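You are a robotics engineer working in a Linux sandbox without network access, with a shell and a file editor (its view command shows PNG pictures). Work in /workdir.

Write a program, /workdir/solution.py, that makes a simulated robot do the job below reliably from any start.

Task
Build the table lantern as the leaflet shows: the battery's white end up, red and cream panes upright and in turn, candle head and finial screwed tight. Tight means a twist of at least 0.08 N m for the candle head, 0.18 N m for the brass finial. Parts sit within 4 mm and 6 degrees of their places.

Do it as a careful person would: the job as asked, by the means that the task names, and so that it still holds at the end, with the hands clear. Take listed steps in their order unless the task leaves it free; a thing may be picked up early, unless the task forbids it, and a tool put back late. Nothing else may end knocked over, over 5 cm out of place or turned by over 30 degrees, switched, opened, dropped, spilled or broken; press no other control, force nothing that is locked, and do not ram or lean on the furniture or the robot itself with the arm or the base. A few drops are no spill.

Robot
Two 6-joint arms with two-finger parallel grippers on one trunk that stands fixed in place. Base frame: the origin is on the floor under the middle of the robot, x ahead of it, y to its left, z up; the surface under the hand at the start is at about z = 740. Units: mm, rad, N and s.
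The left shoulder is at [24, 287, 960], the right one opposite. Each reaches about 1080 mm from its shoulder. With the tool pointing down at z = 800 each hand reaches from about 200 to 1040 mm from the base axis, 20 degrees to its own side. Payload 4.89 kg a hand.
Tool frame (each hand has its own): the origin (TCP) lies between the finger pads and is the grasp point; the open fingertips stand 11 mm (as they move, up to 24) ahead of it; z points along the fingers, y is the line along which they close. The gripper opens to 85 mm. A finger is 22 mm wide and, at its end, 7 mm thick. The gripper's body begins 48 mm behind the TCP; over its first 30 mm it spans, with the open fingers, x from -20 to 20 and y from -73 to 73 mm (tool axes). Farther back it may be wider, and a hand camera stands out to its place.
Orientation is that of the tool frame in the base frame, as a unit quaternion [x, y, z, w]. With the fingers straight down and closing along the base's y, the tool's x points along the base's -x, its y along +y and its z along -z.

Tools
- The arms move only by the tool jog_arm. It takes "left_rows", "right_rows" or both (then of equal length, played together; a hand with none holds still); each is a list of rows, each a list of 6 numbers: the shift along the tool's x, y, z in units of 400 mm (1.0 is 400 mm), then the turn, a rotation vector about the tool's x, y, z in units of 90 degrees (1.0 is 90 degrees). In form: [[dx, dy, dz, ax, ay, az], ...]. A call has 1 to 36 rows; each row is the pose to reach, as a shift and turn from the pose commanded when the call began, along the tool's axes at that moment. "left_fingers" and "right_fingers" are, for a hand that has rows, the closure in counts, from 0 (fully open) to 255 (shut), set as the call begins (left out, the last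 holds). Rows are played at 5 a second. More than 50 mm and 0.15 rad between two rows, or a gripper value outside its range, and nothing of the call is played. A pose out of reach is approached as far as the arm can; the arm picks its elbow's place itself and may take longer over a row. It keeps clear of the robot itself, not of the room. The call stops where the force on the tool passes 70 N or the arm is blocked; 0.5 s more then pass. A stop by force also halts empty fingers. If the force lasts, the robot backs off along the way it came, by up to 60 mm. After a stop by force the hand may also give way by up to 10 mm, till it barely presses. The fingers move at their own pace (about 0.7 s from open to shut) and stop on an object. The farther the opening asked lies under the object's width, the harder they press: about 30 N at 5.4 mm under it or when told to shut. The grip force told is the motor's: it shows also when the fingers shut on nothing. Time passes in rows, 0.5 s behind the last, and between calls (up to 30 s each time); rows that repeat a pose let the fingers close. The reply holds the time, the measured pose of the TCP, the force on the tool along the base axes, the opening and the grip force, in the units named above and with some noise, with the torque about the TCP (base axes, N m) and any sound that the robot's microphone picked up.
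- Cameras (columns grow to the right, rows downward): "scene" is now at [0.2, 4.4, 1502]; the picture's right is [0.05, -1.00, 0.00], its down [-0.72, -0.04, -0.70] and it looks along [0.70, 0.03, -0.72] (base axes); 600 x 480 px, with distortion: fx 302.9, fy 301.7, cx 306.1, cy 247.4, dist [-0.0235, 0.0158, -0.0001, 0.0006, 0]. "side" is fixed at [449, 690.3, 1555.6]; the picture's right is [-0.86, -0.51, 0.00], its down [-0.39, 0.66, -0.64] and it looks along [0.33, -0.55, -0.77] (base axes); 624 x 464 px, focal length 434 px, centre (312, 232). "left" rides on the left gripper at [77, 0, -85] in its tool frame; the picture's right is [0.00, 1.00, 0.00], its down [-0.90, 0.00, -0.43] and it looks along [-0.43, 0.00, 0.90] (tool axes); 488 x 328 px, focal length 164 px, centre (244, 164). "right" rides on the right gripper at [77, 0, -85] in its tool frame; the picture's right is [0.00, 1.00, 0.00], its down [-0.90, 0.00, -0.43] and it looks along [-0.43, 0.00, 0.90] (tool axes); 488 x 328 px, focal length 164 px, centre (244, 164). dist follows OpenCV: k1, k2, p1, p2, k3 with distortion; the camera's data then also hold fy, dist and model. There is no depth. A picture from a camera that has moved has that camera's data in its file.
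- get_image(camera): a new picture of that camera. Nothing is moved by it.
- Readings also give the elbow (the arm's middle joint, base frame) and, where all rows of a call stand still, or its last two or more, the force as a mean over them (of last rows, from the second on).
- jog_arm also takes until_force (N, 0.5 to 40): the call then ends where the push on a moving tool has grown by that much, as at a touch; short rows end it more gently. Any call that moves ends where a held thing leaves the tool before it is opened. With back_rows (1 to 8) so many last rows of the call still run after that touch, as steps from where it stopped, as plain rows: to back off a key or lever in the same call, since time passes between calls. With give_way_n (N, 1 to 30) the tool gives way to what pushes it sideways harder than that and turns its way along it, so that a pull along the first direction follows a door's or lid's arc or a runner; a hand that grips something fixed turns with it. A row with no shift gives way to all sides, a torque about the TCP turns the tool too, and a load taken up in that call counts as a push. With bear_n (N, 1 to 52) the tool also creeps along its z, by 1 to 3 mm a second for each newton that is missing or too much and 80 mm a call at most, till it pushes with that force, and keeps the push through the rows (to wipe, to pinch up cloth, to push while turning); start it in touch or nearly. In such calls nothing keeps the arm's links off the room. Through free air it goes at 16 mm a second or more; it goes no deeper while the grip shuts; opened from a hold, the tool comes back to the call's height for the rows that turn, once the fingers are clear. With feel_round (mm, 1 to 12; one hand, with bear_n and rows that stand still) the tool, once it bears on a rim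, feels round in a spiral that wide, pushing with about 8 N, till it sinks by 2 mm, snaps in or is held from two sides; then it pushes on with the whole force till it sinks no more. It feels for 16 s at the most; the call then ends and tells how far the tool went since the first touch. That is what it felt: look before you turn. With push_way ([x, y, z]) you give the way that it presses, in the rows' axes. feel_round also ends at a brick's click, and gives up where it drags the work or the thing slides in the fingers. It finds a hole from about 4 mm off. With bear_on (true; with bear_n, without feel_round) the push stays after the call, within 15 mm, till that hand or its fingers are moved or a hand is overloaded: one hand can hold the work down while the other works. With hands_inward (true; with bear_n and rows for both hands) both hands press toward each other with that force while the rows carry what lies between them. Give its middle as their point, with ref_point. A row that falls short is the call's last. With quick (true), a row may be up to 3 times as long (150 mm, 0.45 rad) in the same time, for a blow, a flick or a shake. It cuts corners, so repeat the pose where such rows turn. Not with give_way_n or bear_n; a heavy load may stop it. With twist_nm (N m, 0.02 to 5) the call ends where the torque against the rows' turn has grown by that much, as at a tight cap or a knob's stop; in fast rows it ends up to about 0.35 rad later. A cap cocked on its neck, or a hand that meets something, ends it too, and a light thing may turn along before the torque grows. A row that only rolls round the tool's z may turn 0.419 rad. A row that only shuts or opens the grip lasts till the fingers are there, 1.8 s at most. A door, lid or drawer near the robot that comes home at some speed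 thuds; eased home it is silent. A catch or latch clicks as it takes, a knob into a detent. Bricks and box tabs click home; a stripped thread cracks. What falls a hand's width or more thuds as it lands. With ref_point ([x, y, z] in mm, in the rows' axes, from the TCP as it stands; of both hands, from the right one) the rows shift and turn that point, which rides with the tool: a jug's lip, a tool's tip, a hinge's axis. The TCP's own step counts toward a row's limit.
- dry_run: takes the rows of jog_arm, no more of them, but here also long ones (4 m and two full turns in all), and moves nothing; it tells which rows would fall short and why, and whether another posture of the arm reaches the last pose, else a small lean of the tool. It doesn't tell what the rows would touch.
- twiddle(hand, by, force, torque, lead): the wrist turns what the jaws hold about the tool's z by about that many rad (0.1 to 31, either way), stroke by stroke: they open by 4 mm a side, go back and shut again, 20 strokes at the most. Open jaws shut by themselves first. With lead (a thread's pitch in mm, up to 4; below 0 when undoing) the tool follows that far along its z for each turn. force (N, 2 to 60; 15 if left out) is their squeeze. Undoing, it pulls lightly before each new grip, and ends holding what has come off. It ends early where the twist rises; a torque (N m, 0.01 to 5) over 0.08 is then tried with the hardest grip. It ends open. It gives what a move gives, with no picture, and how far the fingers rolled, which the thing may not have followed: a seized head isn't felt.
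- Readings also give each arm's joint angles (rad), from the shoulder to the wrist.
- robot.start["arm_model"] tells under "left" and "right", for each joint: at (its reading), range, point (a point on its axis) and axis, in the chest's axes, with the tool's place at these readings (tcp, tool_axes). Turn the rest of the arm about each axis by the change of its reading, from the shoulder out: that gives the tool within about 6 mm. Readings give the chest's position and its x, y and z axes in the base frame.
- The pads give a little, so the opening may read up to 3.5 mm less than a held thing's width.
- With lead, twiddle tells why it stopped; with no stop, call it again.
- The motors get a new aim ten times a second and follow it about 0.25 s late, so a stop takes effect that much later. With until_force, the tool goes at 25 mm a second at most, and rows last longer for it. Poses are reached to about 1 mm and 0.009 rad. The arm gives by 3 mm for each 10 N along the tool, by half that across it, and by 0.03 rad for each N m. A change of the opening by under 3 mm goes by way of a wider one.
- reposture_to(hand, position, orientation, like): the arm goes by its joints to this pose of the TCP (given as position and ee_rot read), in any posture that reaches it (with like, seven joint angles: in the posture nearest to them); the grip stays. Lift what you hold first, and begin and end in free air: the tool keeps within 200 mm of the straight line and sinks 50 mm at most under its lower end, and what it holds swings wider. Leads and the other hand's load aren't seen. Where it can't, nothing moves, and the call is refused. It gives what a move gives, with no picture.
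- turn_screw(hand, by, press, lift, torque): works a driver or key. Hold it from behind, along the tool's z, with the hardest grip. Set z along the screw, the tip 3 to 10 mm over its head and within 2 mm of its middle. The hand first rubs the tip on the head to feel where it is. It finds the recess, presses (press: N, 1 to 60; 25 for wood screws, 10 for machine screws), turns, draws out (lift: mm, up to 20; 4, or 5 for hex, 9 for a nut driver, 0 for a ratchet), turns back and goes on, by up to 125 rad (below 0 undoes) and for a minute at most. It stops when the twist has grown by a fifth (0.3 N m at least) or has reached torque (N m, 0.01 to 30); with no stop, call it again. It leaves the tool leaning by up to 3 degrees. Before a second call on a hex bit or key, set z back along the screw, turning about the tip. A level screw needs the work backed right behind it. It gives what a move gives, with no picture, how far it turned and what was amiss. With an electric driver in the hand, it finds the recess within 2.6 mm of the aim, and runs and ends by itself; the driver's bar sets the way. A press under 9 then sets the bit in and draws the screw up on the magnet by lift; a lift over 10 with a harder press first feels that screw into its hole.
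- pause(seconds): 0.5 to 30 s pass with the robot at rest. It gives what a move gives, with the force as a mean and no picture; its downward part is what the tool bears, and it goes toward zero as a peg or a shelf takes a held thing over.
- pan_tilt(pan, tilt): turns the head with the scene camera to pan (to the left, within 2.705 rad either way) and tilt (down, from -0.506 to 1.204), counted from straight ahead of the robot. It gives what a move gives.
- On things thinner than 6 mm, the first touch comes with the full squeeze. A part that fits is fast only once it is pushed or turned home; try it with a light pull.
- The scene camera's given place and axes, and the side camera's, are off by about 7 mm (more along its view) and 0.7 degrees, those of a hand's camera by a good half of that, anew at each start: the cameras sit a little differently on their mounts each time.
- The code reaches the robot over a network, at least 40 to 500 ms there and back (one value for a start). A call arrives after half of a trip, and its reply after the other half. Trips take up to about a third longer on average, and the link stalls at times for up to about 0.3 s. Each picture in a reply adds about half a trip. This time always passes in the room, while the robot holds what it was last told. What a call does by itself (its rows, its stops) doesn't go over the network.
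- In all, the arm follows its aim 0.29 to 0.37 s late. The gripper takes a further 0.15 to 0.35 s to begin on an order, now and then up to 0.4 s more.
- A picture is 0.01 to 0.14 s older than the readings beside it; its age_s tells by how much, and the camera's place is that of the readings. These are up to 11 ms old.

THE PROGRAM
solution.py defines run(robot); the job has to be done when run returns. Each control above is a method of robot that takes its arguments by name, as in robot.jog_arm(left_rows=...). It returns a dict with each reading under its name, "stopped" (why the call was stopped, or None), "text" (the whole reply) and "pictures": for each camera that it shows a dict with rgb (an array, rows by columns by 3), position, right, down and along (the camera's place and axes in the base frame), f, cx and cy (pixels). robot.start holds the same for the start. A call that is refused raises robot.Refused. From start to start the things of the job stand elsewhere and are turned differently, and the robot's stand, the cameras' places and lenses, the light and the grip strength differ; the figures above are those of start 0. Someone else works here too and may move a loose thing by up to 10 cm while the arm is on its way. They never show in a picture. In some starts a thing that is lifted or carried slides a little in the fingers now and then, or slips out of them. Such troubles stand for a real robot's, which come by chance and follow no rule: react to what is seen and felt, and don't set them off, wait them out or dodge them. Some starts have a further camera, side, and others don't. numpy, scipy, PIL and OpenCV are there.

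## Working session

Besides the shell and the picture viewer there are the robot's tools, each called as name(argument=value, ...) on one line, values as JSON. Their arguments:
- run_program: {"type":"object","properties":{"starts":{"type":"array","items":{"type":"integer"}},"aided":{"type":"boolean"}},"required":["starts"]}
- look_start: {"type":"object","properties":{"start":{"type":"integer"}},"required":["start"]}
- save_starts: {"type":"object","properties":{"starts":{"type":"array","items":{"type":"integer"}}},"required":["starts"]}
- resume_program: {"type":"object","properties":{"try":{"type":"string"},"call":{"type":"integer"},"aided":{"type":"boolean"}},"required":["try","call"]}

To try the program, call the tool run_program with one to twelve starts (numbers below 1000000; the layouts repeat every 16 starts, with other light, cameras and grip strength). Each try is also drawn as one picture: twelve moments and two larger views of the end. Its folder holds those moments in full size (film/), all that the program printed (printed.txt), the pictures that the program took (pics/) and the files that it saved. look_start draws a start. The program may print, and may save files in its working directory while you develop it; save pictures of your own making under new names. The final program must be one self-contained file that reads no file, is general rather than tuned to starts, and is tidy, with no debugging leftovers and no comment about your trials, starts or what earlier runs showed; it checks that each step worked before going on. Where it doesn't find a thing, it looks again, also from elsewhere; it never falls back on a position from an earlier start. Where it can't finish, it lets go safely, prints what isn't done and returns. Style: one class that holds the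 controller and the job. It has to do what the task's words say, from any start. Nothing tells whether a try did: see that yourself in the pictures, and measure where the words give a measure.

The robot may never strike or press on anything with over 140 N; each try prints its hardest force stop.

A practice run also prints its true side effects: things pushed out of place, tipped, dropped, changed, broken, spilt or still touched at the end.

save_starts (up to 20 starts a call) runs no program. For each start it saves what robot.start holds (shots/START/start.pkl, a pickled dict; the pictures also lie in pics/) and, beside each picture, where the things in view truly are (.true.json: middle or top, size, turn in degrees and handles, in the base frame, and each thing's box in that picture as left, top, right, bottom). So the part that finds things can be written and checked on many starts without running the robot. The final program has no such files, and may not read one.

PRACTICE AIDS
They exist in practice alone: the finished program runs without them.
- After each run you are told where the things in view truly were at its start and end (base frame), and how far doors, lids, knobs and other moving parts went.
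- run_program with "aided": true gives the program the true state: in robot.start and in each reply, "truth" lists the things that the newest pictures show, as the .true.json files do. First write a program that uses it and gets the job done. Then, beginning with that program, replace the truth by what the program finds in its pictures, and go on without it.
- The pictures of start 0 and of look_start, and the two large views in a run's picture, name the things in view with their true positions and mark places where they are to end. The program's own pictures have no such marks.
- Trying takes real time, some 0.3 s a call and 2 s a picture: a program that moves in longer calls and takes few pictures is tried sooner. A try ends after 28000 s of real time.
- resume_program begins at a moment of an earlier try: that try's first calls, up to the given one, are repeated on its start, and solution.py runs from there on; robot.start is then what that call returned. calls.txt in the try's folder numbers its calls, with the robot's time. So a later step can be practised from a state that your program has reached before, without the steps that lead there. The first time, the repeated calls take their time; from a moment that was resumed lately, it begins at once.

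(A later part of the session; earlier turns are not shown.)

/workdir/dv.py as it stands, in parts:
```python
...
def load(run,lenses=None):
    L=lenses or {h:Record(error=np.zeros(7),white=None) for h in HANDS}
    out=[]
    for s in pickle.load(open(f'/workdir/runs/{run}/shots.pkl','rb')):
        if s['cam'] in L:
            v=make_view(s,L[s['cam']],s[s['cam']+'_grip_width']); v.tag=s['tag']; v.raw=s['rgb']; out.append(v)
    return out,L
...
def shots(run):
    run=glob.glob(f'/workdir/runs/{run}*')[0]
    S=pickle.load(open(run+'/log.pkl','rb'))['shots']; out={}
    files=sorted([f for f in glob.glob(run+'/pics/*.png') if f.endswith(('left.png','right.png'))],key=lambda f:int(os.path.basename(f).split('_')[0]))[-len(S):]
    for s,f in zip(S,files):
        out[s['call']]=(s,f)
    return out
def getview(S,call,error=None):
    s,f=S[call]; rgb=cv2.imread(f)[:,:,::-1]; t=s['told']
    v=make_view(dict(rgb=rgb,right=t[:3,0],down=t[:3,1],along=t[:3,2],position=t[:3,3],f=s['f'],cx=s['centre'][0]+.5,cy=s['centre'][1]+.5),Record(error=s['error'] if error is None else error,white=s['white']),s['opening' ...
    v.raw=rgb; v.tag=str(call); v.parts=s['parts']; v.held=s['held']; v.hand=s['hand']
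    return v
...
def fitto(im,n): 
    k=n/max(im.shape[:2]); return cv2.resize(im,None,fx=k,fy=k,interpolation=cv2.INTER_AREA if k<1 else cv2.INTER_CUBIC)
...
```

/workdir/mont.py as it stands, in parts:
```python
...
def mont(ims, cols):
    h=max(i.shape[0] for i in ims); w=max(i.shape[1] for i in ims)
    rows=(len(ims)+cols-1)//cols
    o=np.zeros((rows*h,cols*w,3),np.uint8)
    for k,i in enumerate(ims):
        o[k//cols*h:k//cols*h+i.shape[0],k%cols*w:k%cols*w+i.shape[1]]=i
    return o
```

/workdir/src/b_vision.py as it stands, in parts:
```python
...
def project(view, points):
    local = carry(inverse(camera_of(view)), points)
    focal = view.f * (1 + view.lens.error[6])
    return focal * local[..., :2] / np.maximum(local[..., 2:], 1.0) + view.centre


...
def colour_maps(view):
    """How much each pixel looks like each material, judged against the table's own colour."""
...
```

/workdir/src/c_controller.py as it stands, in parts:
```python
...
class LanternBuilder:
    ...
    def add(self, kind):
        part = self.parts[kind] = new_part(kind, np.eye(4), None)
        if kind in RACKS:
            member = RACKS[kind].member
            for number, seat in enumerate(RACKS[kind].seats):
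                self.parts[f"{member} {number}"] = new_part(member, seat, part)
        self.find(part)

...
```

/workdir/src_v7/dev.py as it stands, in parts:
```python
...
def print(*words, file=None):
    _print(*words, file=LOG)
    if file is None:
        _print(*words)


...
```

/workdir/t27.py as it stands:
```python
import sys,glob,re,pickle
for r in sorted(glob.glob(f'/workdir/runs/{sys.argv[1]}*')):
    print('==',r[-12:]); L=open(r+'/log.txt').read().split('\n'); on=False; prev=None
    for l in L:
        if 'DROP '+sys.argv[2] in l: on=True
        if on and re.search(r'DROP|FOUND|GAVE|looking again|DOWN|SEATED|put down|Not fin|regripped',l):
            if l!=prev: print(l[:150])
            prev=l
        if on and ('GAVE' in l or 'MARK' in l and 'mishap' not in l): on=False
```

```bash
cd /workdir; for s in 79 81; do echo == $s; n=$(grep -n "DROP finial" runs/032_start$s/log.txt | head -1 | cut -d: -f1); sed -n "$n,\$p" runs/032_start$s/log.txt | grep "DROP\|FOUND\|plan\|gripped\|put down\|dragged" | head -14 | cut -c1-200; done; cat dv.py; cat t32.py
```

```text
== 79
[762] DROP finial 15 23 (595.3,237.9,992.5 y30.3 l0.2)
[780] FOUND finial (606.5,208.6,740.0 y-169.2 l0.0) [606.53 208.55 757.5 ] 1.07 False
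[780] plan finial 1 24 False
[780] plan finial 1 108 False
[780] plan finial 108 108 ('left', '(1.8,13.7,22.9 y82.5 l118.7)', '(601.0,259.7,764.9 y1.9 l135.0)', 77)
[780] plan finial 1 1 False
[780] plan drag left (606.5,218.8,799.0 y-90.0 l155.0) [30.61 73.91  0.  ] 0
[790]   dragged (621.2,249.1,782.4 y-90.1 l154.8) [0.1, -0.4, 0.7]
[791]   dragged (636.2,279.3,768.2 y-90.1 l154.8) [0.1, 0.3, -0.1]
[806] FOUND finial (606.6,208.2,740.0 y0.0 l0.0) [606.59 208.17 757.5 ] 1.05 False
[806] plan finial 1 24 False
[806] plan finial 1 108 False
[806] plan finial 108 108 ('left', '(1.8,13.7,22.9 y82.5 l118.7)', '(601.1,261.4,764.9 y-8.9 l135.0)', 77)
[806] plan finial 1 1 False
== 81
[784] DROP finial 13 21 (527.0,99.5,993.3 y0.5 l0.2)
[806] FOUND finial (562.0,87.5,740.0 y0.0 l0.0) [561.99  87.49 757.5 ] 1.22 False
[806] plan finial 1 24 False
[806] plan finial 1 108 False
[806] plan finial 108 108 ('left', '(1.8,13.7,22.9 y82.5 l118.7)', '(601.1,211.4,764.9 y-8.9 l135.0)', 77)
[806] plan finial 1 1 False
[806] plan drag left (553.1,92.6,799.0 y-30.0 l155.0) [-28.28  28.28   0.  ] 13
[819]   dragged (529.4,117.2,783.4 y-30.1 l155.1) [-0.4, 0.0, -0.4]
[828] FOUND finial (562.0,87.3,740.0 y-0.0 l0.0) [562.04  87.31 757.5 ] 1.22 False
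[828] plan finial 1 24 False
[828] plan finial 1 108 False
[828] plan finial 108 108 ('left', '(1.8,13.7,22.9 y82.5 l118.7)', '(601.1,211.4,764.9 y-8.9 l135.0)', 77)
[828] plan finial 1 1 False
[828] plan drag left (553.2,92.4,799.0 y-30.0 l155.0) [-28.28  28.28   0.  ] 13
import pickle,time,sys
exec(open('/workdir/src/a_geometry.py').read()); exec(open('/workdir/src/b_vision.py').read())
from mont import mont
import truth
np.set_printoptions(suppress=True,linewidth=200,precision=2)
def load(run,lenses=None):
    L=lenses or {h:Record(error=np.zeros(7),white=None) for h in HANDS}
    out=[]
    for s in pickle.load(open(f'/workdir/runs/{run}/shots.pkl','rb')):
        if s['cam'] in L:
            v=make_view(s,L[s['cam']],s[s['cam']+'_grip_width']); v.tag=s['tag']; v.raw=s['rgb']; out.append(v)
    return out,L
def draw(v,items,sc=2,others=(),crop=True,gain=1):
    im=cv2.resize((np.asarray(v.raw)[:,:,::-1]*float(gain)).clip(0,255).astype(np.uint8),None,fx=sc,fy=sc,interpolation=cv2.INTER_CUBIC); al=[]
    for kind,pose in items:
        e=visible_edges(MODELS[kind] if isinstance(kind,str) else kind,pose,v,others)
        if not len(e.points): continue
        off,sh=edge_offsets(e,1.5); al.append(e.pixels)
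        for p,o,s in zip((e.pixels+.5)*sc-.5,off,sh):
            cv2.circle(im,(int(p[0]*16),int(p[1]*16)),14,(0,255,0) if abs(o)<.9 and s>.25 else (255,0,255),-1,cv2.LINE_AA,4)
    if crop and al:
        al=np.concatenate(al); lo=np.maximum(al.min(0)-12,0)*sc; hi=(al.max(0)+12)*sc
        im=im[int(lo[1]):int(hi[1]),int(lo[0]):int(hi[0])].copy()
    cv2.putText(im,v.tag,(3,14),0,.45,(0,255,255),1)
    return im
def P(p): return f"({p[0,3]:.1f},{p[1,3]:.1f},{p[2,3]:.1f} y{yaw_of(p):.1f} l{lean_of(p):.1f})"
exec(open('/workdir/src/c_controller.py').read())
import glob,os
def shots(run):
    run=glob.glob(f'/workdir/runs/{run}*')[0]
    S=pickle.load(open(run+'/log.pkl','rb'))['shots']; out={}
    files=sorted([f for f in glob.glob(run+'/pics/*.png') if f.endswith(('left.png','right.png'))],key=lambda f:int(os.path.basename(f).split('_')[0]))[-len(S):]
    for s,f in zip(S,files):
        out[s['call']]=(s,f)
    return out
def getview(S,call,error=None):
    s,f=S[call]; rgb=cv2.imread(f)[:,:,::-1]; t=s['told']
    v=make_view(dict(rgb=rgb,right=t[:3,0],down=t[:3,1],along=t[:3,2],position=t[:3,3],f=s['f'],cx=s['centre'][0]+.5,cy=s['centre'][1]+.5),Record(error=s['error'] if error is None else error,white=s['white']),s['opening'])
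    v.raw=rgb; v.tag=str(call); v.parts=s['parts']; v.held=s['held']; v.hand=s['hand']
    return v
def solids(v,*but): return [pl for n,(k,p,f) in v.parts.items() if n not in but and f not in but for pl in carried_planes(MODELS[k],p)]
def fitto(im,n): 
    k=n/max(im.shape[:2]); return cv2.resize(im,None,fx=k,fy=k,interpolation=cv2.INTER_AREA if k<1 else cv2.INTER_CUBIC)
def shapefit(build,p0,sig,pose,views,others=None):
    p=np.array(p0,float); n=len(p)
    for it,reach in enumerate((4,3,2.5,2,1.5,1.5,1.5)):
        sh=build(p); N=np.diag(np.r_[1/np.array(sig,float)**2,.01,.01,10]); g=np.r_[(np.array(p0)-p)/np.array(sig,float)**2,0,0,0]
        res=[]
        for v in views:
            e=visible_edges(sh,pose,v,others(v) if others else [])
            if not len(e.points): continue
            off,s=edge_offsets(e,reach); J=edge_jacobians(e,pose[:3,3])[0]
            loc=carry(inverse(pose),e.points); idx=np.argmin(np.linalg.norm(loc[:,None]-sh.points[None],axis=2),axis=1)
            cols=[]
            for k in range(n):
                q=p.copy(); q[k]+=.002; s2=build(q)
                if len(s2.points)!=len(sh.points): q[k]-=.004; s2=build(q); d=(sh.points-s2.points)[idx]/.002
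                else: d=(s2.points-sh.points)[idx]/.002
                cols.append((J[:,:3]*(d@pose[:3,:3].T)).sum(1))
            A=np.c_[np.array(cols).T,J[:,(0,1,5)]]; w=e.weight*s/(1+(off/(.3*reach))**2)/.36
            N+=A.T@(A*w[:,None]); g+=A.T@(off*w); res.append(np.sqrt((w*off**2).sum()/w.sum()))
        st=np.linalg.solve(N,g); p+=st[:n]; pose=nudged(pose,np.array([st[n],st[n+1],0,0,0,st[n+2]]),pose[:3,3])
    print(p,np.sqrt(np.diag(np.linalg.inv(N)))[:n],P(pose),np.array(res))
    return build(p),pose
def state(run,mark):
    import base64,zlib
    run=glob.glob(f'/workdir/runs/{run}*')[0]
    call,blob=pickle.load(open(run+'/log.pkl','rb'))['marks'][mark]
    b=LanternBuilder.__new__(LanternBuilder); vars(b).update(pickle.loads(zlib.decompress(base64.b64decode(blob))))
    b.note=lambda *w: print(*[(f"{P(x.pose)} s{x.support:.2f} n{x.seen:.0f}" if isinstance(x,Record) else x) for x in w])
    return b
# t32.py run:call[:kind] ... crops round the base
from dv import *
ims=[]
for a in sys.argv[1:]:
    r,c,*k=a.split(':'); S=shots(r); c=max(x for x in S if x<=int(c)); v=getview(S,c); name=k[0] if k else 'base'
    px=project(v,v.parts[name][1][:3,3]+(0,0,30)).astype(int); im=(np.asarray(v.raw)[:,:,::-1]*1.4).clip(0,255).astype(np.uint8)
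    im=cv2.getRectSubPix(im,(170,170),(float(px[0]),float(px[1]))); im=fitto(im,370); cv2.putText(im,a,(3,14),0,.45,(0,255,255),1); ims.append(im)
cv2.imwrite('v/a.png',mont(ims,4))
```

```bash
cd /workdir; python3 t27.py 032 pane | grep -v "DOWN\|looking again" | cut -c1-110 | head -120
```

```text
== /032_start75
[588] DROP pane 1 3 25 (927.1,-178.3,803.6 y-4.2 l2.1)
[599] FOUND pane (928.5,-181.0,746.0 y-3.3 l5.1) [ 928.66 -175.52  808.22] 1.02 True
[625] SEATED pane (637.6,40.4,765.9 y87.2 l0.2) s1.00 n75 [ 0.4  -0.19 -0.06]
[663] DROP pane 3 3 27 (923.9,-246.3,803.1 y-4.2 l2.3)
[674] FOUND pane (924.7,-250.8,746.8 y-3.6 l5.1) [ 925.05 -245.28  809.08] 0.81 True
[699]   put down (665.2,-147.0,761.0 y20.3 l0.5) [-0.5, 0.2, 0.0]
[704]   regripped (671.3,-144.3,755.7 y20.2 l0.4) s1.00 n39 [ 7.48  0.47 -0.  ]
[717] SEATED pane (671.0,94.3,766.6 y26.9 l0.1) s0.98 n92 [0.32 0.14 0.64]
[732] DROP pane 4 22 26 (698.2,-58.3,938.7 y-28.0 l0.8)
[742] FOUND pane (668.4,-10.0,766.5 y-43.1 l2.5) [670.52  -8.36 828.95] 0.78 False
[773] SEATED pane (666.8,-13.8,766.0 y-31.4 l0.5) s0.53 n87 [ 0.26  0.72 -0.01]
[791] FOUND pane (678.8,-33.9,770.4 y145.7 l102.5) [646.18 -85.48 756.86] 1.3 False
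[815] SEATED pane (665.9,-14.6,765.8 y147.7 l0.1) s1.00 n74 [-0.44  0.36 -0.19]
== /032_start76
[510] DROP pane 0 17 23 (712.7,25.8,941.4 y67.9 l0.8)
[523] FOUND pane (703.2,28.9,765.3 y-90.1 l2.3) [700.83  28.21 827.79] 0.99 False
[545] SEATED pane (686.1,28.8,765.9 y-82.3 l0.0) s1.00 n70 [ 0.06  0.08 -0.07]
[565] DROP pane 1 3 20 (788.5,-3.0,800.9 y16.7 l2.5)
[593] FOUND pane (849.3,84.8,742.0 y28.7 l90.0) [877.63  29.11 742.  ] 1.32 False
[612] FOUND pane (804.1,195.3,742.0 y-84.4 l90.0) [832.72 139.72 742.  ] 1.31 False
[629]   put down (703.7,188.4,742.2 y3.4 l90.2) [0.6, -0.3, 1.4]
[639] FOUND pane (703.9,188.2,742.0 y-174.6 l90.0) [696.24 250.2  742.  ] 1.3 False
[666] SEATED pane (585.5,69.6,766.3 y-142.5 l0.1) s1.00 n72 [0.3  0.1  0.27]
[711] DROP pane 3 17 20 (665.0,58.1,940.4 y-17.5 l0.1)
[769] FOUND pane (645.6,82.7,764.9 y162.3 l1.1) [644.45  82.3  827.36] 0.69 False
GAVE UP pane 3 the pane was not found
== /032_start77
[393] DROP pane 1 4 22 (874.7,-79.1,830.1 y-15.3 l2.4)
[410] FOUND pane (943.6,-76.1,758.9 y-104.6 l91.0) [ 929.9  -137.02  757.79] 1.25 False
GAVE UP pane 1 no hand can take the pane as it lies
[421] DROP pane 2 8 20 (830.1,-126.9,916.2 y-15.3 l2.7)
[438] FOUND pane (795.5,-105.3,742.0 y-81.6 l90.0) [ 778.91 -165.55  742.  ] 1.16 False
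[456] FOUND pane (750.7,-214.3,742.0 y35.2 l90.0) [ 734.02 -274.52  742.  ] 1.24 False
[482] SEATED pane (667.3,-37.5,765.9 y154.3 l0.1) s0.99 n106 [-0.12 -0.18 -0.14]
[508] DROP pane 3 16 22 (777.4,-13.6,939.9 y-21.5 l2.0)
[527] FOUND pane (796.3,59.1,742.0 y69.9 l90.0) [855.07  37.8  742.  ] 1.1 False
[546] FOUND pane (795.1,174.1,742.0 y73.0 l90.0) [855.02 156.37 742.  ] 1.19 False
[562]   put down (699.0,148.4,742.2 y156.9 l90.0) [0.6, 0.3, 1.3]
[572] FOUND pane (700.0,147.9,742.0 y-165.4 l90.0) [684.95 208.56 742.  ] 1.22 False
[595] SEATED pane (722.4,76.6,765.8 y154.6 l0.0) s1.00 n69 [ 0.07  0.04 -0.17]
== /032_start78
[578] DROP pane 1 18 30 (799.1,-6.2,985.3 y11.2 l1.2)
[598] FOUND pane (839.3,395.9,766.7 y-87.1 l86.8) [854.95 335.46 770.15] 1.3 False
[614] FOUND pane (836.1,422.0,754.4 y91.4 l90.7) [839.34 359.61 753.65] 1.3 False
[634] FOUND pane (838.4,384.6,760.3 y57.0 l96.5) [840.9  322.6  753.26] 1.24 False
[651] FOUND pane (843.4,343.0,761.4 y165.3 l99.3) [822.54 284.9  751.26] 1.29 False
[668] FOUND pane (840.5,334.1,742.0 y-20.1 l90.0) [818.48 275.63 742.  ] 1.3 False
[685] FOUND pane (825.1,298.9,742.0 y-11.4 l90.0) [803.07 240.44 742.  ] 1.32 False
GAVE UP pane 1 no hand can take the pane as it lies
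[791] DROP pane 4 15 30 (806.5,-157.9,953.8 y18.5 l3.4)
[811] FOUND pane (733.0,-136.0,742.0 y-148.6 l90.0) [698.34 -84.03 742.  ] 1.29 False
[836] SEATED pane (689.2,75.2,765.5 y-84.9 l0.2) s0.88 n74 [-0.11 -0.5  -0.54]
== /032_start79
[425] DROP pane 0 4 24 (794.3,54.3,828.5 y4.2 l2.1)
[435] FOUND pane (794.8,55.0,746.3 y5.4 l1.1) [795.02  56.16 808.82] 0.8 True
[456] SEATED pane (707.1,89.7,766.7 y-88.5 l0.0) s0.97 n92 [ 0.01 -0.13  0.68]
[467] DROP pane 1 3 20 (795.8,18.6,802.7 y4.3 l2.7)
[477] FOUND pane (796.3,19.3,746.4 y5.3 l2.2) [796.19  21.71 808.83] 0.89 True
[500] SEATED pane (612.4,143.1,766.2 y31.4 l0.1) s0.93 n88 [ 0.07 -0.13  0.23]
[560] DROP pane 4 21 24 (600.4,73.9,940.1 y83.4 l0.3)
[580] FOUND pane (754.8,270.2,742.0 y22.9 l90.0) [692.75 262.54 742.  ] 0.92 False
GAVE UP pane 4 the pane was not found
== /032_start80
[377] DROP pane 0 21 25 (736.5,-13.7,939.4 y-76.9 l0.4)
[397] FOUND pane (769.9,66.3,742.0 y172.4 l90.0) [777.63 128.32 742.  ] 1.31 False
[423] SEATED pane (720.5,-26.3,766.0 y-92.1 l0.2) s1.00 n70 [-0.17 -0.28  0.04]
[465] DROP pane 2 3 20 (851.7,-36.8,804.0 y-2.3 l2.6)
GAVE UP pane 2 the pane was not found
[568] DROP pane 4 19 25 (671.6,-55.0,938.5 y57.9 l1.0)
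[587] FOUND pane (637.1,73.9,743.3 y133.5 l90.1) [588.95 113.73 743.12] 1.19 False
[677] SEATED pane (595.0,-23.5,766.1 y88.3 l0.2) s0.27 n68 [ 0.25 -0.31  0.14]
GAVE UP pane 4 the pane could not be handled
== /032_start81
[426] DROP pane 0 6 23 (799.4,-130.3,885.7 y10.2 l1.8)
[437] FOUND pane (798.8,-124.4,777.7 y177.1 l108.0) [788.66 -65.81 758.38] 1.06 False
[454]   put down (746.0,-396.5,745.6 y50.9 l90.0) [-0.3, -0.4, 1.2]
[463] FOUND pane (745.8,-397.9,742.0 y-29.5 l90.0) [ 715.02 -452.36  742.  ] 1.12 False
[494] SEATED pane (733.1,54.1,766.1 y-84.7 l0.1) s0.81 n67 [-0.1  -0.28  0.06]
[509] DROP pane 1 7 24 (805.8,-167.2,912.7 y10.0 l2.7)
[527] FOUND pane (808.4,-168.3,745.9 y10.1 l8.8) [ 799.54 -164.79  807.71] 0.91 True
[553] SEATED pane (634.7,100.6,766.2 y35.1 l0.1) s0.84 n70 [-0.1  -0.    0.21]
[619] DROP pane 4 5 26 (824.7,-273.1,857.1 y10.3 l3.2)
[637] FOUND pane (826.5,-270.5,747.3 y10.5 l4.5) [ 827.05 -275.33  809.64] 0.86 True
[663] FOUND pane (824.9,-272.1,746.1 y9.9 l4.7) [ 824.03 -267.    808.4 ] 0.86 True
[685] SEATED pane (608.9,43.1,765.8 y95.9 l0.4) s0.90 n71 [ 0.67 -0.08 -0.2 ]
== /032_start82
[725] DROP pane 2 8 31 (890.9,-96.1,929.9 y-3.0 l2.6)
[742] FOUND pane (890.6,-93.2,769.3 y98.1 l89.8) [893.74 -30.82 769.48] 1.2 False
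[760] FOUND pane (828.9,-110.6,742.0 y-178.8 l90.0) [825.43 -48.15 742.  ] 1.22 False
[780]   put down (830.0,-385.8,742.1 y-174.5 l90.0) [-0.4, -0.1, 1.8]
[789] FOUND pane (829.4,-386.3,742.0 y-71.6 l90.0) [ 768.47 -400.1   742.  ] 1.3 False
[812] SEATED pane (648.7,-5.8,766.0 y143.1 l0.1) s1.00 n50 [ 0.1  -0.05 -0.02]
[827] DROP pane 3 13 23 (849.9,-66.6,940.4 y-11.8 l2.0)
GAVE UP pane 3 the pane was not found
[896] DROP pane 4 6 25 (913.6,-156.2,883.8 y-2.6 l2.8)
[913] FOUND pane (942.7,-114.9,775.0 y88.2 l104.7) [1003.07 -117.38  759.21] 1.29 False
GAVE UP pane 4 no hand can take the pane as it lies
== /032_start83
[503] DROP pane 2 7 19 (773.1,-134.6,911.4 y1.5 l2.4)
[520] FOUND pane (773.0,-134.1,746.7 y2.0 l4.6) [ 773.34 -129.16  808.99] 1.18 True
[543] SEATED pane (650.8,-10.9,766.5 y-24.9 l0.2) s1.00 n88 [ 0.3  -0.19  0.49]
[582] DROP pane 4 15 25 (714.6,-109.7,939.2 y37.6 l1.5)
[604] FOUND pane (652.4,-75.1,748.8 y11.5 l88.1) [594.27 -97.96 750.88] 1.21 False
[630] SEATED pane (614.4,41.4,766.1 y94.0 l0.1) s1.00 n68 [0.21 0.17 0.14]
[646] DROP pane 5 2 21 (775.7,-239.1,783.7 y1.6 l2.8)
[657] FOUND pane (776.7,-231.4,868.0 y-177.7 l177.2) [ 776.15 -234.38  805.57] 0.8 False
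[683] FOUND pane (776.3,-248.3,871.3 y-178.9 l175.5) [ 776.16 -243.43  808.96] 0.97 False
[708] FOUND pane (776.0,-235.1,871.3 y-178.5 l178.6) [ 775.7  -236.67  808.79] 0.96 False
[734] FOUND pane (776.5,-248.3,871.3 y-178.8 l175.3) [ 776.39 -243.2   809.03] 0.97 False
[762] FOUND pane (776.5,-229.0,871.0 y-178.7 l175.3) [ 776.41 -234.14  808.74] 0.93 False
[787] FOUND pane (776.1,-238.4,746.6 y0.9 l4.6) [ 776.17 -243.4   808.87] 0.96 True
[809] SEATED pane (713.3,-4.9,767.0 y34.7 l0.2) s0.98 n78 [0.17 0.1  1.05]
== /032_start84
[511] DROP pane 1 2 22 (863.6,28.6,785.3 y-5.1 l2.6)
[521] FOUND pane (863.7,29.7,746.9 y-4.2 l3.5) [864.49  33.45 809.25] 0.91 True
[548] SEATED pane (619.7,127.8,766.6 y31.9 l0.1) s0.76 n74 [0.   0.12 0.6 ]
[560] DROP pane 2 11 21 (835.0,-0.9,940.3 y-7.7 l2.5)
[578] FOUND pane (808.1,-61.8,742.0 y-93.7 l90.0) [748.13 -44.31 742.  ] 1.21 False
[595] FOUND pane (778.9,-89.5,742.0 y-92.6 l90.0) [718.88 -71.9  742.  ] 1.21 False
```

```bash
cd /workdir; cat > t35.py <<'E'
import pickle,glob,numpy as np,sys
for r in sorted(glob.glob('runs/032*')+glob.glob('runs/026*')):
    S=pickle.load(open(r+'/log.pkl','rb'))['shots']; last={}; touched=set()
    for s in S:
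        T=s['truth'] or []
        if s['held']: touched.add(s['held'][0].split()[0])
        for t in T:
            n=t['name']
            if sum(x['name']==n for x in T)>1 or 'post' in n and 'rack' not in n or 'pane' in n and 'rack' not in n: continue
            m=np.array(t.get('middle') or t.get('top'))
            if n in last and np.linalg.norm(m-last[n][0])>12 and not any(w in n for w in touched):
                print(r[-12:],n,last[n][1],'->',s['call'],last[n][0],m,'eye',s['told'][:3,3].round(),'held',s['held'] and s['held'][0])
            last[n]=(m,s['call'])
E
python3 t35.py | cut -c1-200; grep -h "DROP chimney\|DROP crown\|DROP candle\|DROP batt" -A14 runs/032*/log.txt runs/026*/log.txt| grep "DROP\|FOUND" | cut -c1-100 | head -60
```

```text
[863] DROP crown 19 23 (702.8,88.8,923.4 y-79.7 l0.1)
[874] FOUND crown (700.6,56.4,887.6 y32.7 l5.5) [700.75  60.1  926.4 ] 1.28 False
[170] DROP candle head 17 22 (611.2,96.6,869.7 y-16.3 l0.2)
[142] DROP battery 2 37 (968.0,456.9,761.4 y-0.0 l0.0)
[152] FOUND battery (968.7,457.9,740.2 y0.0 l0.6) [968.5  457.73 764.23] 0.95 False
[754] DROP crown 20 27 (687.6,157.1,926.3 y-22.9 l0.3)
[222] DROP chimney 6 23 (715.2,-237.8,864.8 y-0.0 l0.1)
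[118] DROP battery 13 39 (954.5,403.0,929.0 y3.1 l0.2)
[955] DROP crown 6 25 (698.5,384.5,850.3 y21.2 l0.7)
[823] DROP crown 18 24 (662.9,151.1,925.6 y-8.2 l0.4)
[216] DROP chimney 4 20 (584.5,340.7,808.4 y-0.0 l0.0)
[226] FOUND chimney (584.6,341.7,740.1 y0.0 l0.1) [584.51 341.7  789.88] 1.12 False
[714] DROP crown 24 28 (649.0,165.7,924.4 y-75.4 l0.3)
[719] DROP crown 15 31 (638.3,378.3,924.7 y-43.1 l0.2)
[737] FOUND crown (642.3,344.3,756.9 y11.5 l11.1) [645.98 350.87 795.17] 1.23 False
[214] DROP candle head 9 18 (592.2,173.7,852.2 y-1.0 l0.5)
[185] DROP candle head 9 18 (601.0,273.6,852.5 y-2.1 l0.6)
[722] DROP crown 19 25 (661.2,214.7,924.7 y-65.6 l0.1)
[169] DROP candle head 6 24 (581.0,309.4,845.6 y0.0 l0.4)
[797] DROP crown 3 31 (639.3,452.9,775.5 y23.9 l0.0)
[808] FOUND crown (637.8,452.9,740.3 y23.2 l0.6) [638.11 453.18 779.29] 1.3 False
[147] DROP candle head 11 15 (663.9,75.3,854.5 y3.2 l0.2)
[879] DROP crown 9 26 (587.7,358.4,916.3 y-10.2 l0.1)
[896] FOUND crown (588.5,358.6,740.3 y-9.3 l0.3) [588.3  358.57 779.3 ] 1.33 False
[176] DROP candle head 3 15 (594.5,94.4,777.8 y-0.0 l0.0)
[739] DROP crown 24 29 (619.3,102.0,923.3 y-82.7 l0.4)
[175] DROP candle head 14 17 (690.3,51.9,851.7 y-20.9 l0.3)
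[677] DROP crown 5 24 (665.1,382.4,826.8 y5.9 l0.1)
[687] FOUND crown (666.6,383.2,740.2 y5.0 l0.9) [666.17 382.81 779.17] 1.34 False
[148] DROP candle head 12 22 (634.1,186.5,868.2 y-19.6 l0.4)
[129] DROP candle head 3 16 (820.5,71.4,777.0 y0.0 l0.3)
[163] DROP candle head 10 15 (745.3,-14.9,852.7 y2.1 l0.1)Traceback (most recent call last):
  File "/workdir/t35.py", line 11, in <module>
    if n in last and np.linalg.norm(m-last[n][0])>12 and not any(w in n for w in touched):
                                    ~^~~~~~~~~~~
TypeError: unsupported operand type(s) for -: 'NoneType' and 'NoneType'
```

```bash
cd /workdir; python3 - <<'E'
import pickle
S=pickle.load(open('runs/032_start79/log.pkl','rb'))['shots']
print(S[3]['truth'][0]); print([t['name'] for t in S[3]['truth']]); print(len(S))
E
cat truth.py | head -30
```

```text
{'name': 'lantern base', 'centre': [771.0, 184.0, 772.0], 'size': [190.0, 165.0, 65.0], 'yaw': -177.0, 'tilt': 0, 'foot_top_z': [740.0, 805.0]}
['lantern base', 'lantern post', 'red lantern pane', 'lantern post', 'cream lantern pane', 'lantern post', 'red lantern pane', 'lantern post', 'cream lantern pane', 'lantern post', 'red lantern pane', 'lantern post', 'cream lantern pane', 'blue battery', 'frosted chimney', 'lantern crown']
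411
import json,glob
def load(s):
    seen={}
    for f in sorted(glob.glob(f'shots/{s}/pics/*.true.json')):
        for t in json.load(open(f))['things']:
            seen[(t['name'],tuple(t.get('centre',t.get('top',[]))))]=t
    return sorted(seen.values(),key=lambda t:t['name'])
```

```bash
cd /workdir; sed -i "s/t.get('middle') or t.get('top')/t.get('centre') or t.get('top')/" t35.py; python3 t35.py | cut -c1-200 | head -40
```

```text
/026_start42 lantern crown 361 -> 370 [593. 301. 779.] [587. 359. 779.] eye [757. 281. 993.] held post 2
```

```bash
cd /workdir; cat > t35.py <<'E'
import pickle,glob,numpy as np,sys
for r in sorted(glob.glob('runs/032*')+glob.glob('runs/026*')+glob.glob('runs/025*')+glob.glob('runs/024*')):
    S=pickle.load(open(r+'/log.pkl','rb'))['shots']; last={}; held={}
    for s in S:
        T=s['truth'] or []
        if s['held']: held[s['held'][0].split()[0]]=s['call']
        for t in T:
            n=t['name']
            if 'post' in n and 'rack' not in n or 'pane' in n and 'rack' not in n: continue
            m=np.array(t.get('centre') or t.get('top')); k=[c for w,c in held.items() if w in n]
            if n in last and np.linalg.norm(m-last[n][0])>12 and abs(m[2]-last[n][0][2])<2 and not (k and k[0]>last[n][1]-25):
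                print(r[-12:],n,last[n][1],'->',s['call'],last[n][0],m,'eye',s['told'][:3,3].round(),'held',s['held'] and s['held'][0])
            last[n]=(m,s['call'])
E
python3 t35.py | cut -c1-200 | head -30; grep -h -B6 "has moved\|not where it was" runs/030*/log.txt runs/032_start{79,82,85}/log.txt | grep "MARK\|has moved\|not where\|track" | cut -c1-130 | head -50
```

```text
/024_start20 frosted chimney 198 -> 200 [591. 203. 790.] [677. 248. 790.] eye [535. 151. 959.] held None
/026_start42 lantern crown 361 -> 370 [593. 301. 779.] [587. 359. 779.] eye [757. 281. 993.] held post 2
/032_start79 frosted chimney 200 -> 202 [ 775. -220.  790.] [ 716. -237.  790.] eye [ 697. -220.  958.] held None
[93]   track finial (546.0,148.0,740.0 y-0.0 l0.0) s0.83 n60 [0.19 0.08]
[95]   track finial (572.4,91.3,740.0 y-0.0 l0.0) s0.84 n67 [ 26.38 -56.67]
the finial has moved; looking again
[121]   track candle head (819.9,70.6,740.0 y-0.0 l0.0) s0.88 n31 [ 0.17 -0.07]
[123]   track candle head (803.0,8.1,740.0 y-0.0 l0.0) s0.87 n34 [-16.9  -62.58]
the candle head has moved; looking again
[533] MARK pane 5 t 1209.3
[538]   track crown (643.4,328.8,740.0 y21.5 l0.0) s0.91 n104 [5.14 2.57]
[540]   track crown (595.7,373.5,740.0 y24.4 l0.0) s0.90 n114 [-47.66  44.7 ]
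the crown has moved; looking again
[59]   track candle head (648.3,175.0,740.0 y-0.0 l0.0) s0.78 n31 [-0.23 -0.18]
[61]   track candle head (589.7,190.6,740.0 y-0.0 l0.0) s1.00 n27 [-58.64  15.61]
the candle head has moved; looking again
[65]   track chimney (642.8,103.9,740.0 y-0.0 l0.0) s0.89 n50 [ 0.16 -0.02]
[67]   track chimney (650.8,158.9,740.0 y-0.0 l0.0) s0.81 n56 [ 7.99 54.97]
the chimney has moved; looking again
[200]   track chimney (775.3,-220.9,740.0 y-15.0 l0.0) s0.66 n51 [ 0.38 -0.03]
[202]   track chimney (715.8,-238.3,740.0 y-15.0 l0.0) s0.59 n36 [-59.47 -17.39]
the chimney has moved; looking again
[389]   track post rack (894.8,429.8,740.0 y-1.0 l0.0) s0.86 n343 [ -5.4  -14.31]
the post has moved; looking again
[528]   track post rack (900.3,444.1,740.0 y-0.8 l0.0) s0.87 n192 [ 6.02 14.06]
the post has moved; looking again
[59]   track candle head (648.5,175.3,740.0 y-0.0 l0.0) s0.81 n32 [ 0.42 -0.09]
[61]   track candle head (572.9,209.7,740.0 y-0.0 l0.0) s1.00 n24 [-75.56  34.43]
the candle head has moved; looking again
```

```bash
cd /workdir; for a in "79 560" "82 827"; do set -- $a; n=$(grep -n "^\[$2\] DROP" runs/032_start$1/log.txt | cut -d: -f1); sed -n "$n,$((n+60))p" runs/032_start$1/log.txt | sed '/GAVE/q' | grep -v SHORT | cut -c1-120; done; cat t28.py
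```

```text
[560] DROP pane 4 21 24 (600.4,73.9,940.1 y83.4 l0.3)
[561]     < jog_arm heard: thud
the pane was dropped on purpose; looking again
[561] MARK mishap 561 t 1357.2
[573]   loose pane (759.5,272.0,742.0 y-88.0 l90.0) s0.82 n238 0.81 False 1.17
[573]   loose pane (744.8,270.0,742.0 y-72.3 l90.0) s0.59 n250 0.65 False 0.97
[573]   loose pane (743.1,305.0,742.0 y-162.0 l90.0) s0.24 n198 0.38 False 0.44
[573]   loose pane (576.1,86.3,767.1 y-88.7 l2.6) s0.51 n106 -0.02 True 0.53
[573]   loose pane (804.9,-88.1,747.0 y4.4 l10.5) s0.34 n186 0.03 True 0.43
[580]   loose pane (754.8,270.2,742.0 y22.9 l90.0) s0.78 n367 0.26 False 0.92
[580]   loose pane (708.9,582.1,759.5 y-48.8 l66.1) s0.29 n119 0.16 False 0.28
[580]   loose pane (672.5,499.6,832.8 y73.0 l126.9) s0.23 n88 0.13 False 0.18
[580]   loose pane (581.3,88.3,766.7 y-90.3 l2.3) s0.42 n34 -0.05 True 0.36
[580]   loose pane (801.3,-87.4,746.3 y-31.9 l6.3) s0.64 n76 0.04 True 0.63
[580] FOUND pane (754.8,270.2,742.0 y22.9 l90.0) [692.75 262.54 742.  ] 0.92 False
[580] plan pane 1 2 False
[580] plan pane 18 2 ('left', '(0.0,19.1,106.8 y-90.0 l105.0)', '(622.3,615.8,761.1 y67.0 l165.0)', 44)
[580] plan pane 1 1 False
[580] plan drag left (742.4,268.7,770.3 y-0.0 l180.0) [40.  0.  0.] -3
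[582]   track pane (755.9,270.2,742.0 y22.9 l90.0) s0.82 n121 [1.1  0.02]
[586]     < jog_arm stopped in row 8 (left hand): touch
[586]   pressed (742.5,268.2,767.8 y0.2 l179.7) [0.3, 0.2, 1.1]
[587]   dragged (782.6,268.1,767.7 y0.2 l179.7) [-0.3, -0.3, 1.9]
[596]   loose pane (729.9,559.3,742.7 y176.8 l50.1) s0.32 n121 0.17 False 0.27
[596]   loose pane (791.1,297.7,867.7 y94.9 l168.5) s0.33 n290 0.02 False 0.32
[596]   loose pane (758.4,173.3,742.0 y122.6 l90.0) s0.23 n349 0.15 False 0.32
[596]   loose pane (794.3,-90.8,745.6 y-5.9 l4.4) s0.72 n43 0.04 True 0.62
[606]   loose pane (734.9,-77.1,742.0 y58.2 l90.0) s0.22 n160 0.05 False 0.23
[606]   loose pane (800.7,-94.0,744.1 y3.4 l10.1) s0.43 n126 0.03 True 0.49
[618]   loose pane (793.0,269.1,742.0 y-133.2 l90.0) s0.83 n317 0.69 False 1.2
[618]   loose pane (696.1,203.3,742.0 y98.2 l90.0) s0.20 n283 0.33 False 0.42
[618]   loose pane (699.0,308.1,746.6 y107.5 l90.9) s0.34 n236 0.4 False 0.53
[630]   loose pane (793.0,269.5,742.0 y165.8 l90.0) s0.72 n413 0.8 False 1.11
[630]   loose pane (753.8,310.7,742.0 y66.9 l90.0) s0.17 n296 0.32 False 0.37
[630]   loose pane (780.8,225.9,742.0 y-178.4 l90.0) s0.29 n343 0.41 False 0.48
[642]   loose pane (793.0,268.8,742.0 y69.4 l90.0) s0.87 n291 0.7 False 1.23
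[642]   loose pane (690.3,212.4,742.0 y179.8 l90.0) s0.26 n278 0.33 False 0.47
[642]   loose pane (712.4,189.9,749.6 y82.1 l91.6) s0.36 n239 0.3 False 0.47
GAVE UP pane 4 the pane was not found
[827] DROP pane 3 13 23 (849.9,-66.6,940.4 y-11.8 l2.0)
[828]     < jog_arm heard: thud, thud
the pane was dropped on purpose; looking again
[828] MARK mishap 828 t 2140.3
[838]   loose pane (841.9,-31.4,742.0 y-107.3 l90.0) s0.37 n267 0.49 False 0.69
[838]   loose pane (818.5,-31.4,742.0 y-25.4 l90.0) s0.23 n252 0.32 False 0.43
[838]   loose pane (724.1,99.4,765.6 y164.3 l2.5) s0.38 n130 -0.04 True 0.43
[838]   loose pane (915.4,-120.5,746.0 y4.3 l7.6) s0.27 n167 0.0 True 0.35
[845]   loose pane (870.1,15.4,856.4 y-4.6 l164.0) s0.35 n302 0.06 False 0.37
[845]   loose pane (879.6,88.0,742.0 y12.5 l90.0) s0.38 n331 0.1 False 0.42
[845]   loose pane (879.6,87.9,742.0 y61.6 l90.0) s0.37 n331 0.1 False 0.41
[845]   loose pane (721.3,96.1,766.0 y145.9 l1.9) s0.44 n49 -0.02 True 0.41
[845]   loose pane (918.1,-120.0,745.9 y-2.7 l5.4) s0.30 n106 -0.03 True 0.35
[859]   loose pane (835.5,-26.6,742.0 y160.6 l90.0) s0.60 n298 0.5 False 0.91
[859]   loose pane (903.2,69.5,742.0 y-105.0 l90.0) s0.36 n296 0.39 False 0.61
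[859]   loose pane (851.7,-32.7,742.0 y-7.3 l90.0) s0.31 n283 0.36 False 0.54
[871]   loose pane (865.9,95.6,742.0 y-126.5 l90.0) s0.60 n415 0.49 False 0.91
[871]   loose pane (824.9,-24.9,742.0 y-90.5 l90.0) s0.35 n387 0.25 False 0.5
[871]   loose pane (770.6,79.6,742.0 y-11.4 l90.0) s0.33 n344 0.26 False 0.49
[883]   loose pane (863.5,91.3,742.0 y96.6 l90.0) s0.60 n236 0.59 False 0.96
[883]   loose pane (854.6,-30.4,736.3 y-162.8 l75.4) s0.47 n204 0.41 False 0.72
[883]   loose pane (894.0,80.1,742.0 y143.7 l90.0) s0.31 n224 0.36 False 0.53
GAVE UP pane 3 the pane was not found
# montage of circle views: run:lastcall ...
from dv import *
ims=[]
for a in sys.argv[1:]:
    r,c=a.split(':'); S=shots(r); cs=[k for k in S if k<=int(c)][-3:]
    for k in cs:
        v=getview(S,k); im=draw(v,[],2,crop=False,gain=1.4); ims.append(fitto(im,500))
cv2.imwrite('v/a.png',mont(ims,3))
```

```bash
cd /workdir; export OMP_NUM_THREADS=1 OPENBLAS_NUM_THREADS=1; python3 t28.py 032_start79:596 032_start82:838 032_start82:845
```

```text
(no output)
```

View /workdir/v/a.png

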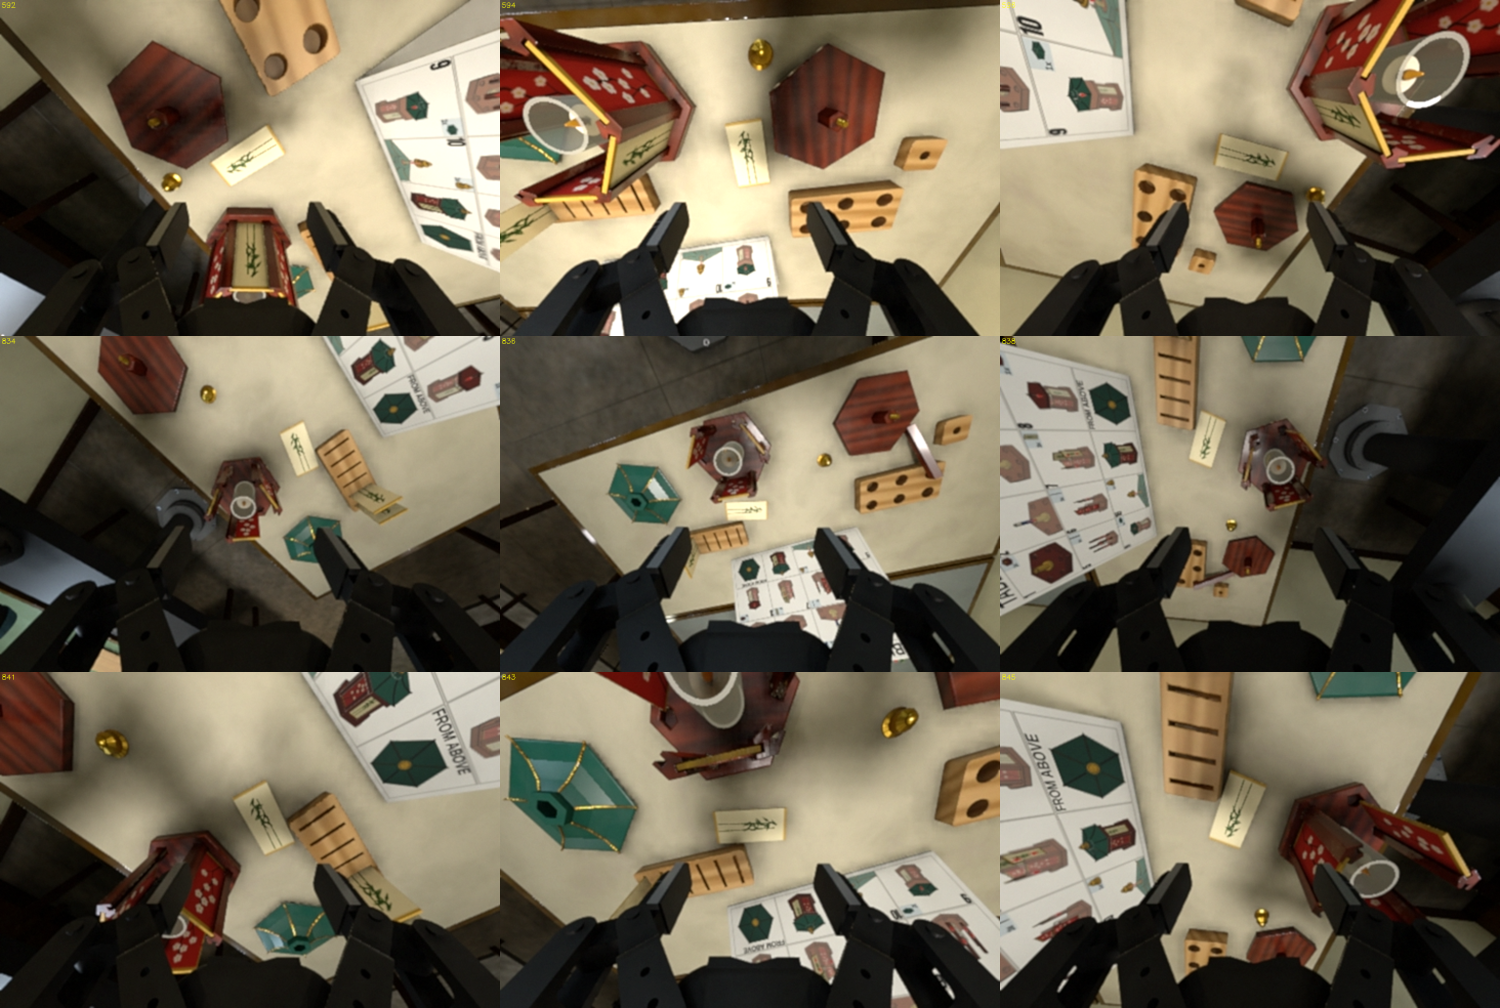

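```bash
cd /workdir; export OMP_NUM_THREADS=1 OPENBLAS_NUM_THREADS=1; cat > t36.py <<'E'
from dv import *
ims=[]
for r,cs,c0 in (('032_start79',(592,594,596),(740,267,744)),('032_start82',(841,843,845),(858,28,744))):
    S=shots(r)
    for c in cs:
        v=getview(S,c); m=colour_maps(v); px=project(v,np.array(c0,float))
        cut=lambda im: fitto(cv2.getRectSubPix(im,(110,110),(float(px[0]),float(px[1]))),240)
        g=lambda x: cv2.cvtColor((x*255).astype(np.uint8),cv2.COLOR_GRAY2BGR)
        ims+= [cut((np.asarray(v.raw)[:,:,::-1]*1.2).clip(0,255).astype(np.uint8)),cut(g(m['painted'])),cut(g(m['yellow']))]
        red,light,blue=np.log((v.rgb+6)/(v.lens.white+6)).transpose(2,0,1); x,y=px.astype(int)
        patch=(slice(y-9,y+10),slice(x-9,x+10)); k=np.unravel_index(light[patch].argmin(),(19,19)); k2=np.unravel_index(light[patch].argmax(),(19,19))
        print(c,'dark',np.array([(red-light)[patch][k],light[patch][k],(light-blue)[patch][k]]),'bright',np.array([(red-light)[patch][k2],light[patch][k2],(light-blue)[patch][k2]]))
cv2.imwrite('v/a.png',mont(ims,6))
E
python3 t36.py; cat t29.py | head -50
```

```text
592 dark [-0.09 -0.26  0.23] bright [0.   0.48 0.03]
594 dark [-0.05 -0.48  0.26] bright [0.   0.54 0.04]
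596 dark [-0.06 -1.03  0.39] bright [ 0.01 -0.09  0.08]
841 dark [-0.12 -1.25  0.48] bright [ 0.01 -0.11  0.07]
843 dark [-0.09 -0.86  0.28] bright [-0.    0.07  0.05]
845 dark [-0.03 -0.69  0.24] bright [0.01 0.25 0.04]
# benchmark of track() with a displaced prior: t29.py kind n seed
from dv import *
import re,base64,zlib
from multiprocessing import Pool
def builder(run,v):
    L=pickle.load(open(run+'/log.pkl','rb'))['marks']
    b=LanternBuilder.__new__(LanternBuilder); vars(b).update(pickle.loads(zlib.decompress(base64.b64decode(L['cal'][1]))))
    b.parts={n:Record(kind=k,pose=p.copy(),frame=f) for n,(k,p,f) in v.parts.items()}
    for p in b.parts.values(): p.frame=b.parts[p.frame] if p.frame else None; p.origin=Record(frame=p.frame,pose=p.pose)
    b.held=None; b.note=lambda *w:None
    if v.held: b.held=Record(part=b.parts[v.held[0]],hand=v.held[1],pose=v.held[2])
    return b
def cases(kind):
    out=[]
    for run in sorted(glob.glob('/workdir/runs/02[56]*')):
        if not os.path.exists(run+'/log.pkl'): continue
        T=open(run+'/log.txt').read(); cal=int(re.search(r'\[(\d+)\] MARK cal',T)[1]); end=re.search(r'\[(\d+)\] DROP',T)
        seen=set()
        for m in re.finditer(r'\[(\d+)\]   track '+kind+r' \((\S+),(\S+),(\S+) y(\S+) l(\S+)\) s(\S+) n(\d+)',T):
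            c=int(m[1])
            if c>cal and float(m[7])>0.8 and float(m[6])<1 and c not in seen: seen.add(c); out.append((run,c,upright(*map(float,m.group(2,3,4,5)))))
    return out
def one(a):
    (run,c,true),k=a; rng=np.random.default_rng(k)
    S=shots(os.path.basename(run)); v=getview(S,c); b=builder(run,v); part=b.parts[KIND]
    b.set_pose(part,true); r=rng.uniform(5,100) if k%5 else 0; t=rng.uniform(0,6.3)
    if 'rack' in KIND and k%5==1: r=rng.choice([35,70] if 'pane' in KIND else [70]); t=np.radians(yaw_of(true)+rng.choice([90,-90]))
    b.set_pose(part,shift(r*np.cos(t),r*np.sin(t))@true@turn('z',rng.uniform(-6,6)*(r>0)))
    notes=[]; b.note=lambda *w:notes.append(w); t0=time.time()
    ok=b.track(part,v,4); e=np.linalg.norm((part.pose-true)[:2,3]); f=[w for w in notes if 'track' in w[0]][-1][2]
    return run[-11:],c,round(r),ok,round(e,1),round(f.support,2),round(f.seen),len(b.members(part)),round(time.time()-t0,1)
if __name__=='__main__':
    KIND=sys.argv[1]; C=cases(KIND); rng=np.random.default_rng(int(sys.argv[3])); n=int(sys.argv[2])
    R=Pool(2).map(one,[(C[i],k) for k,i in enumerate(rng.integers(len(C),size=n))])
    good=[r for r in R if r[3] and r[4]<3]; bad=[r for r in R if r[3] and r[4]>=3]; rej=[r for r in R if not r[3]]
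    print(KIND,len(C),'good',len(good),'wrong',len(bad),'rejected',len(rej),'t',np.mean([r[-1] for r in R]),'good supports',np.percentile([r[5] for r in good],[0,5,50]))
    for r in bad[:12]: print('  wrong',r)
    for r in rej[:5]: print('  rej',r)
```

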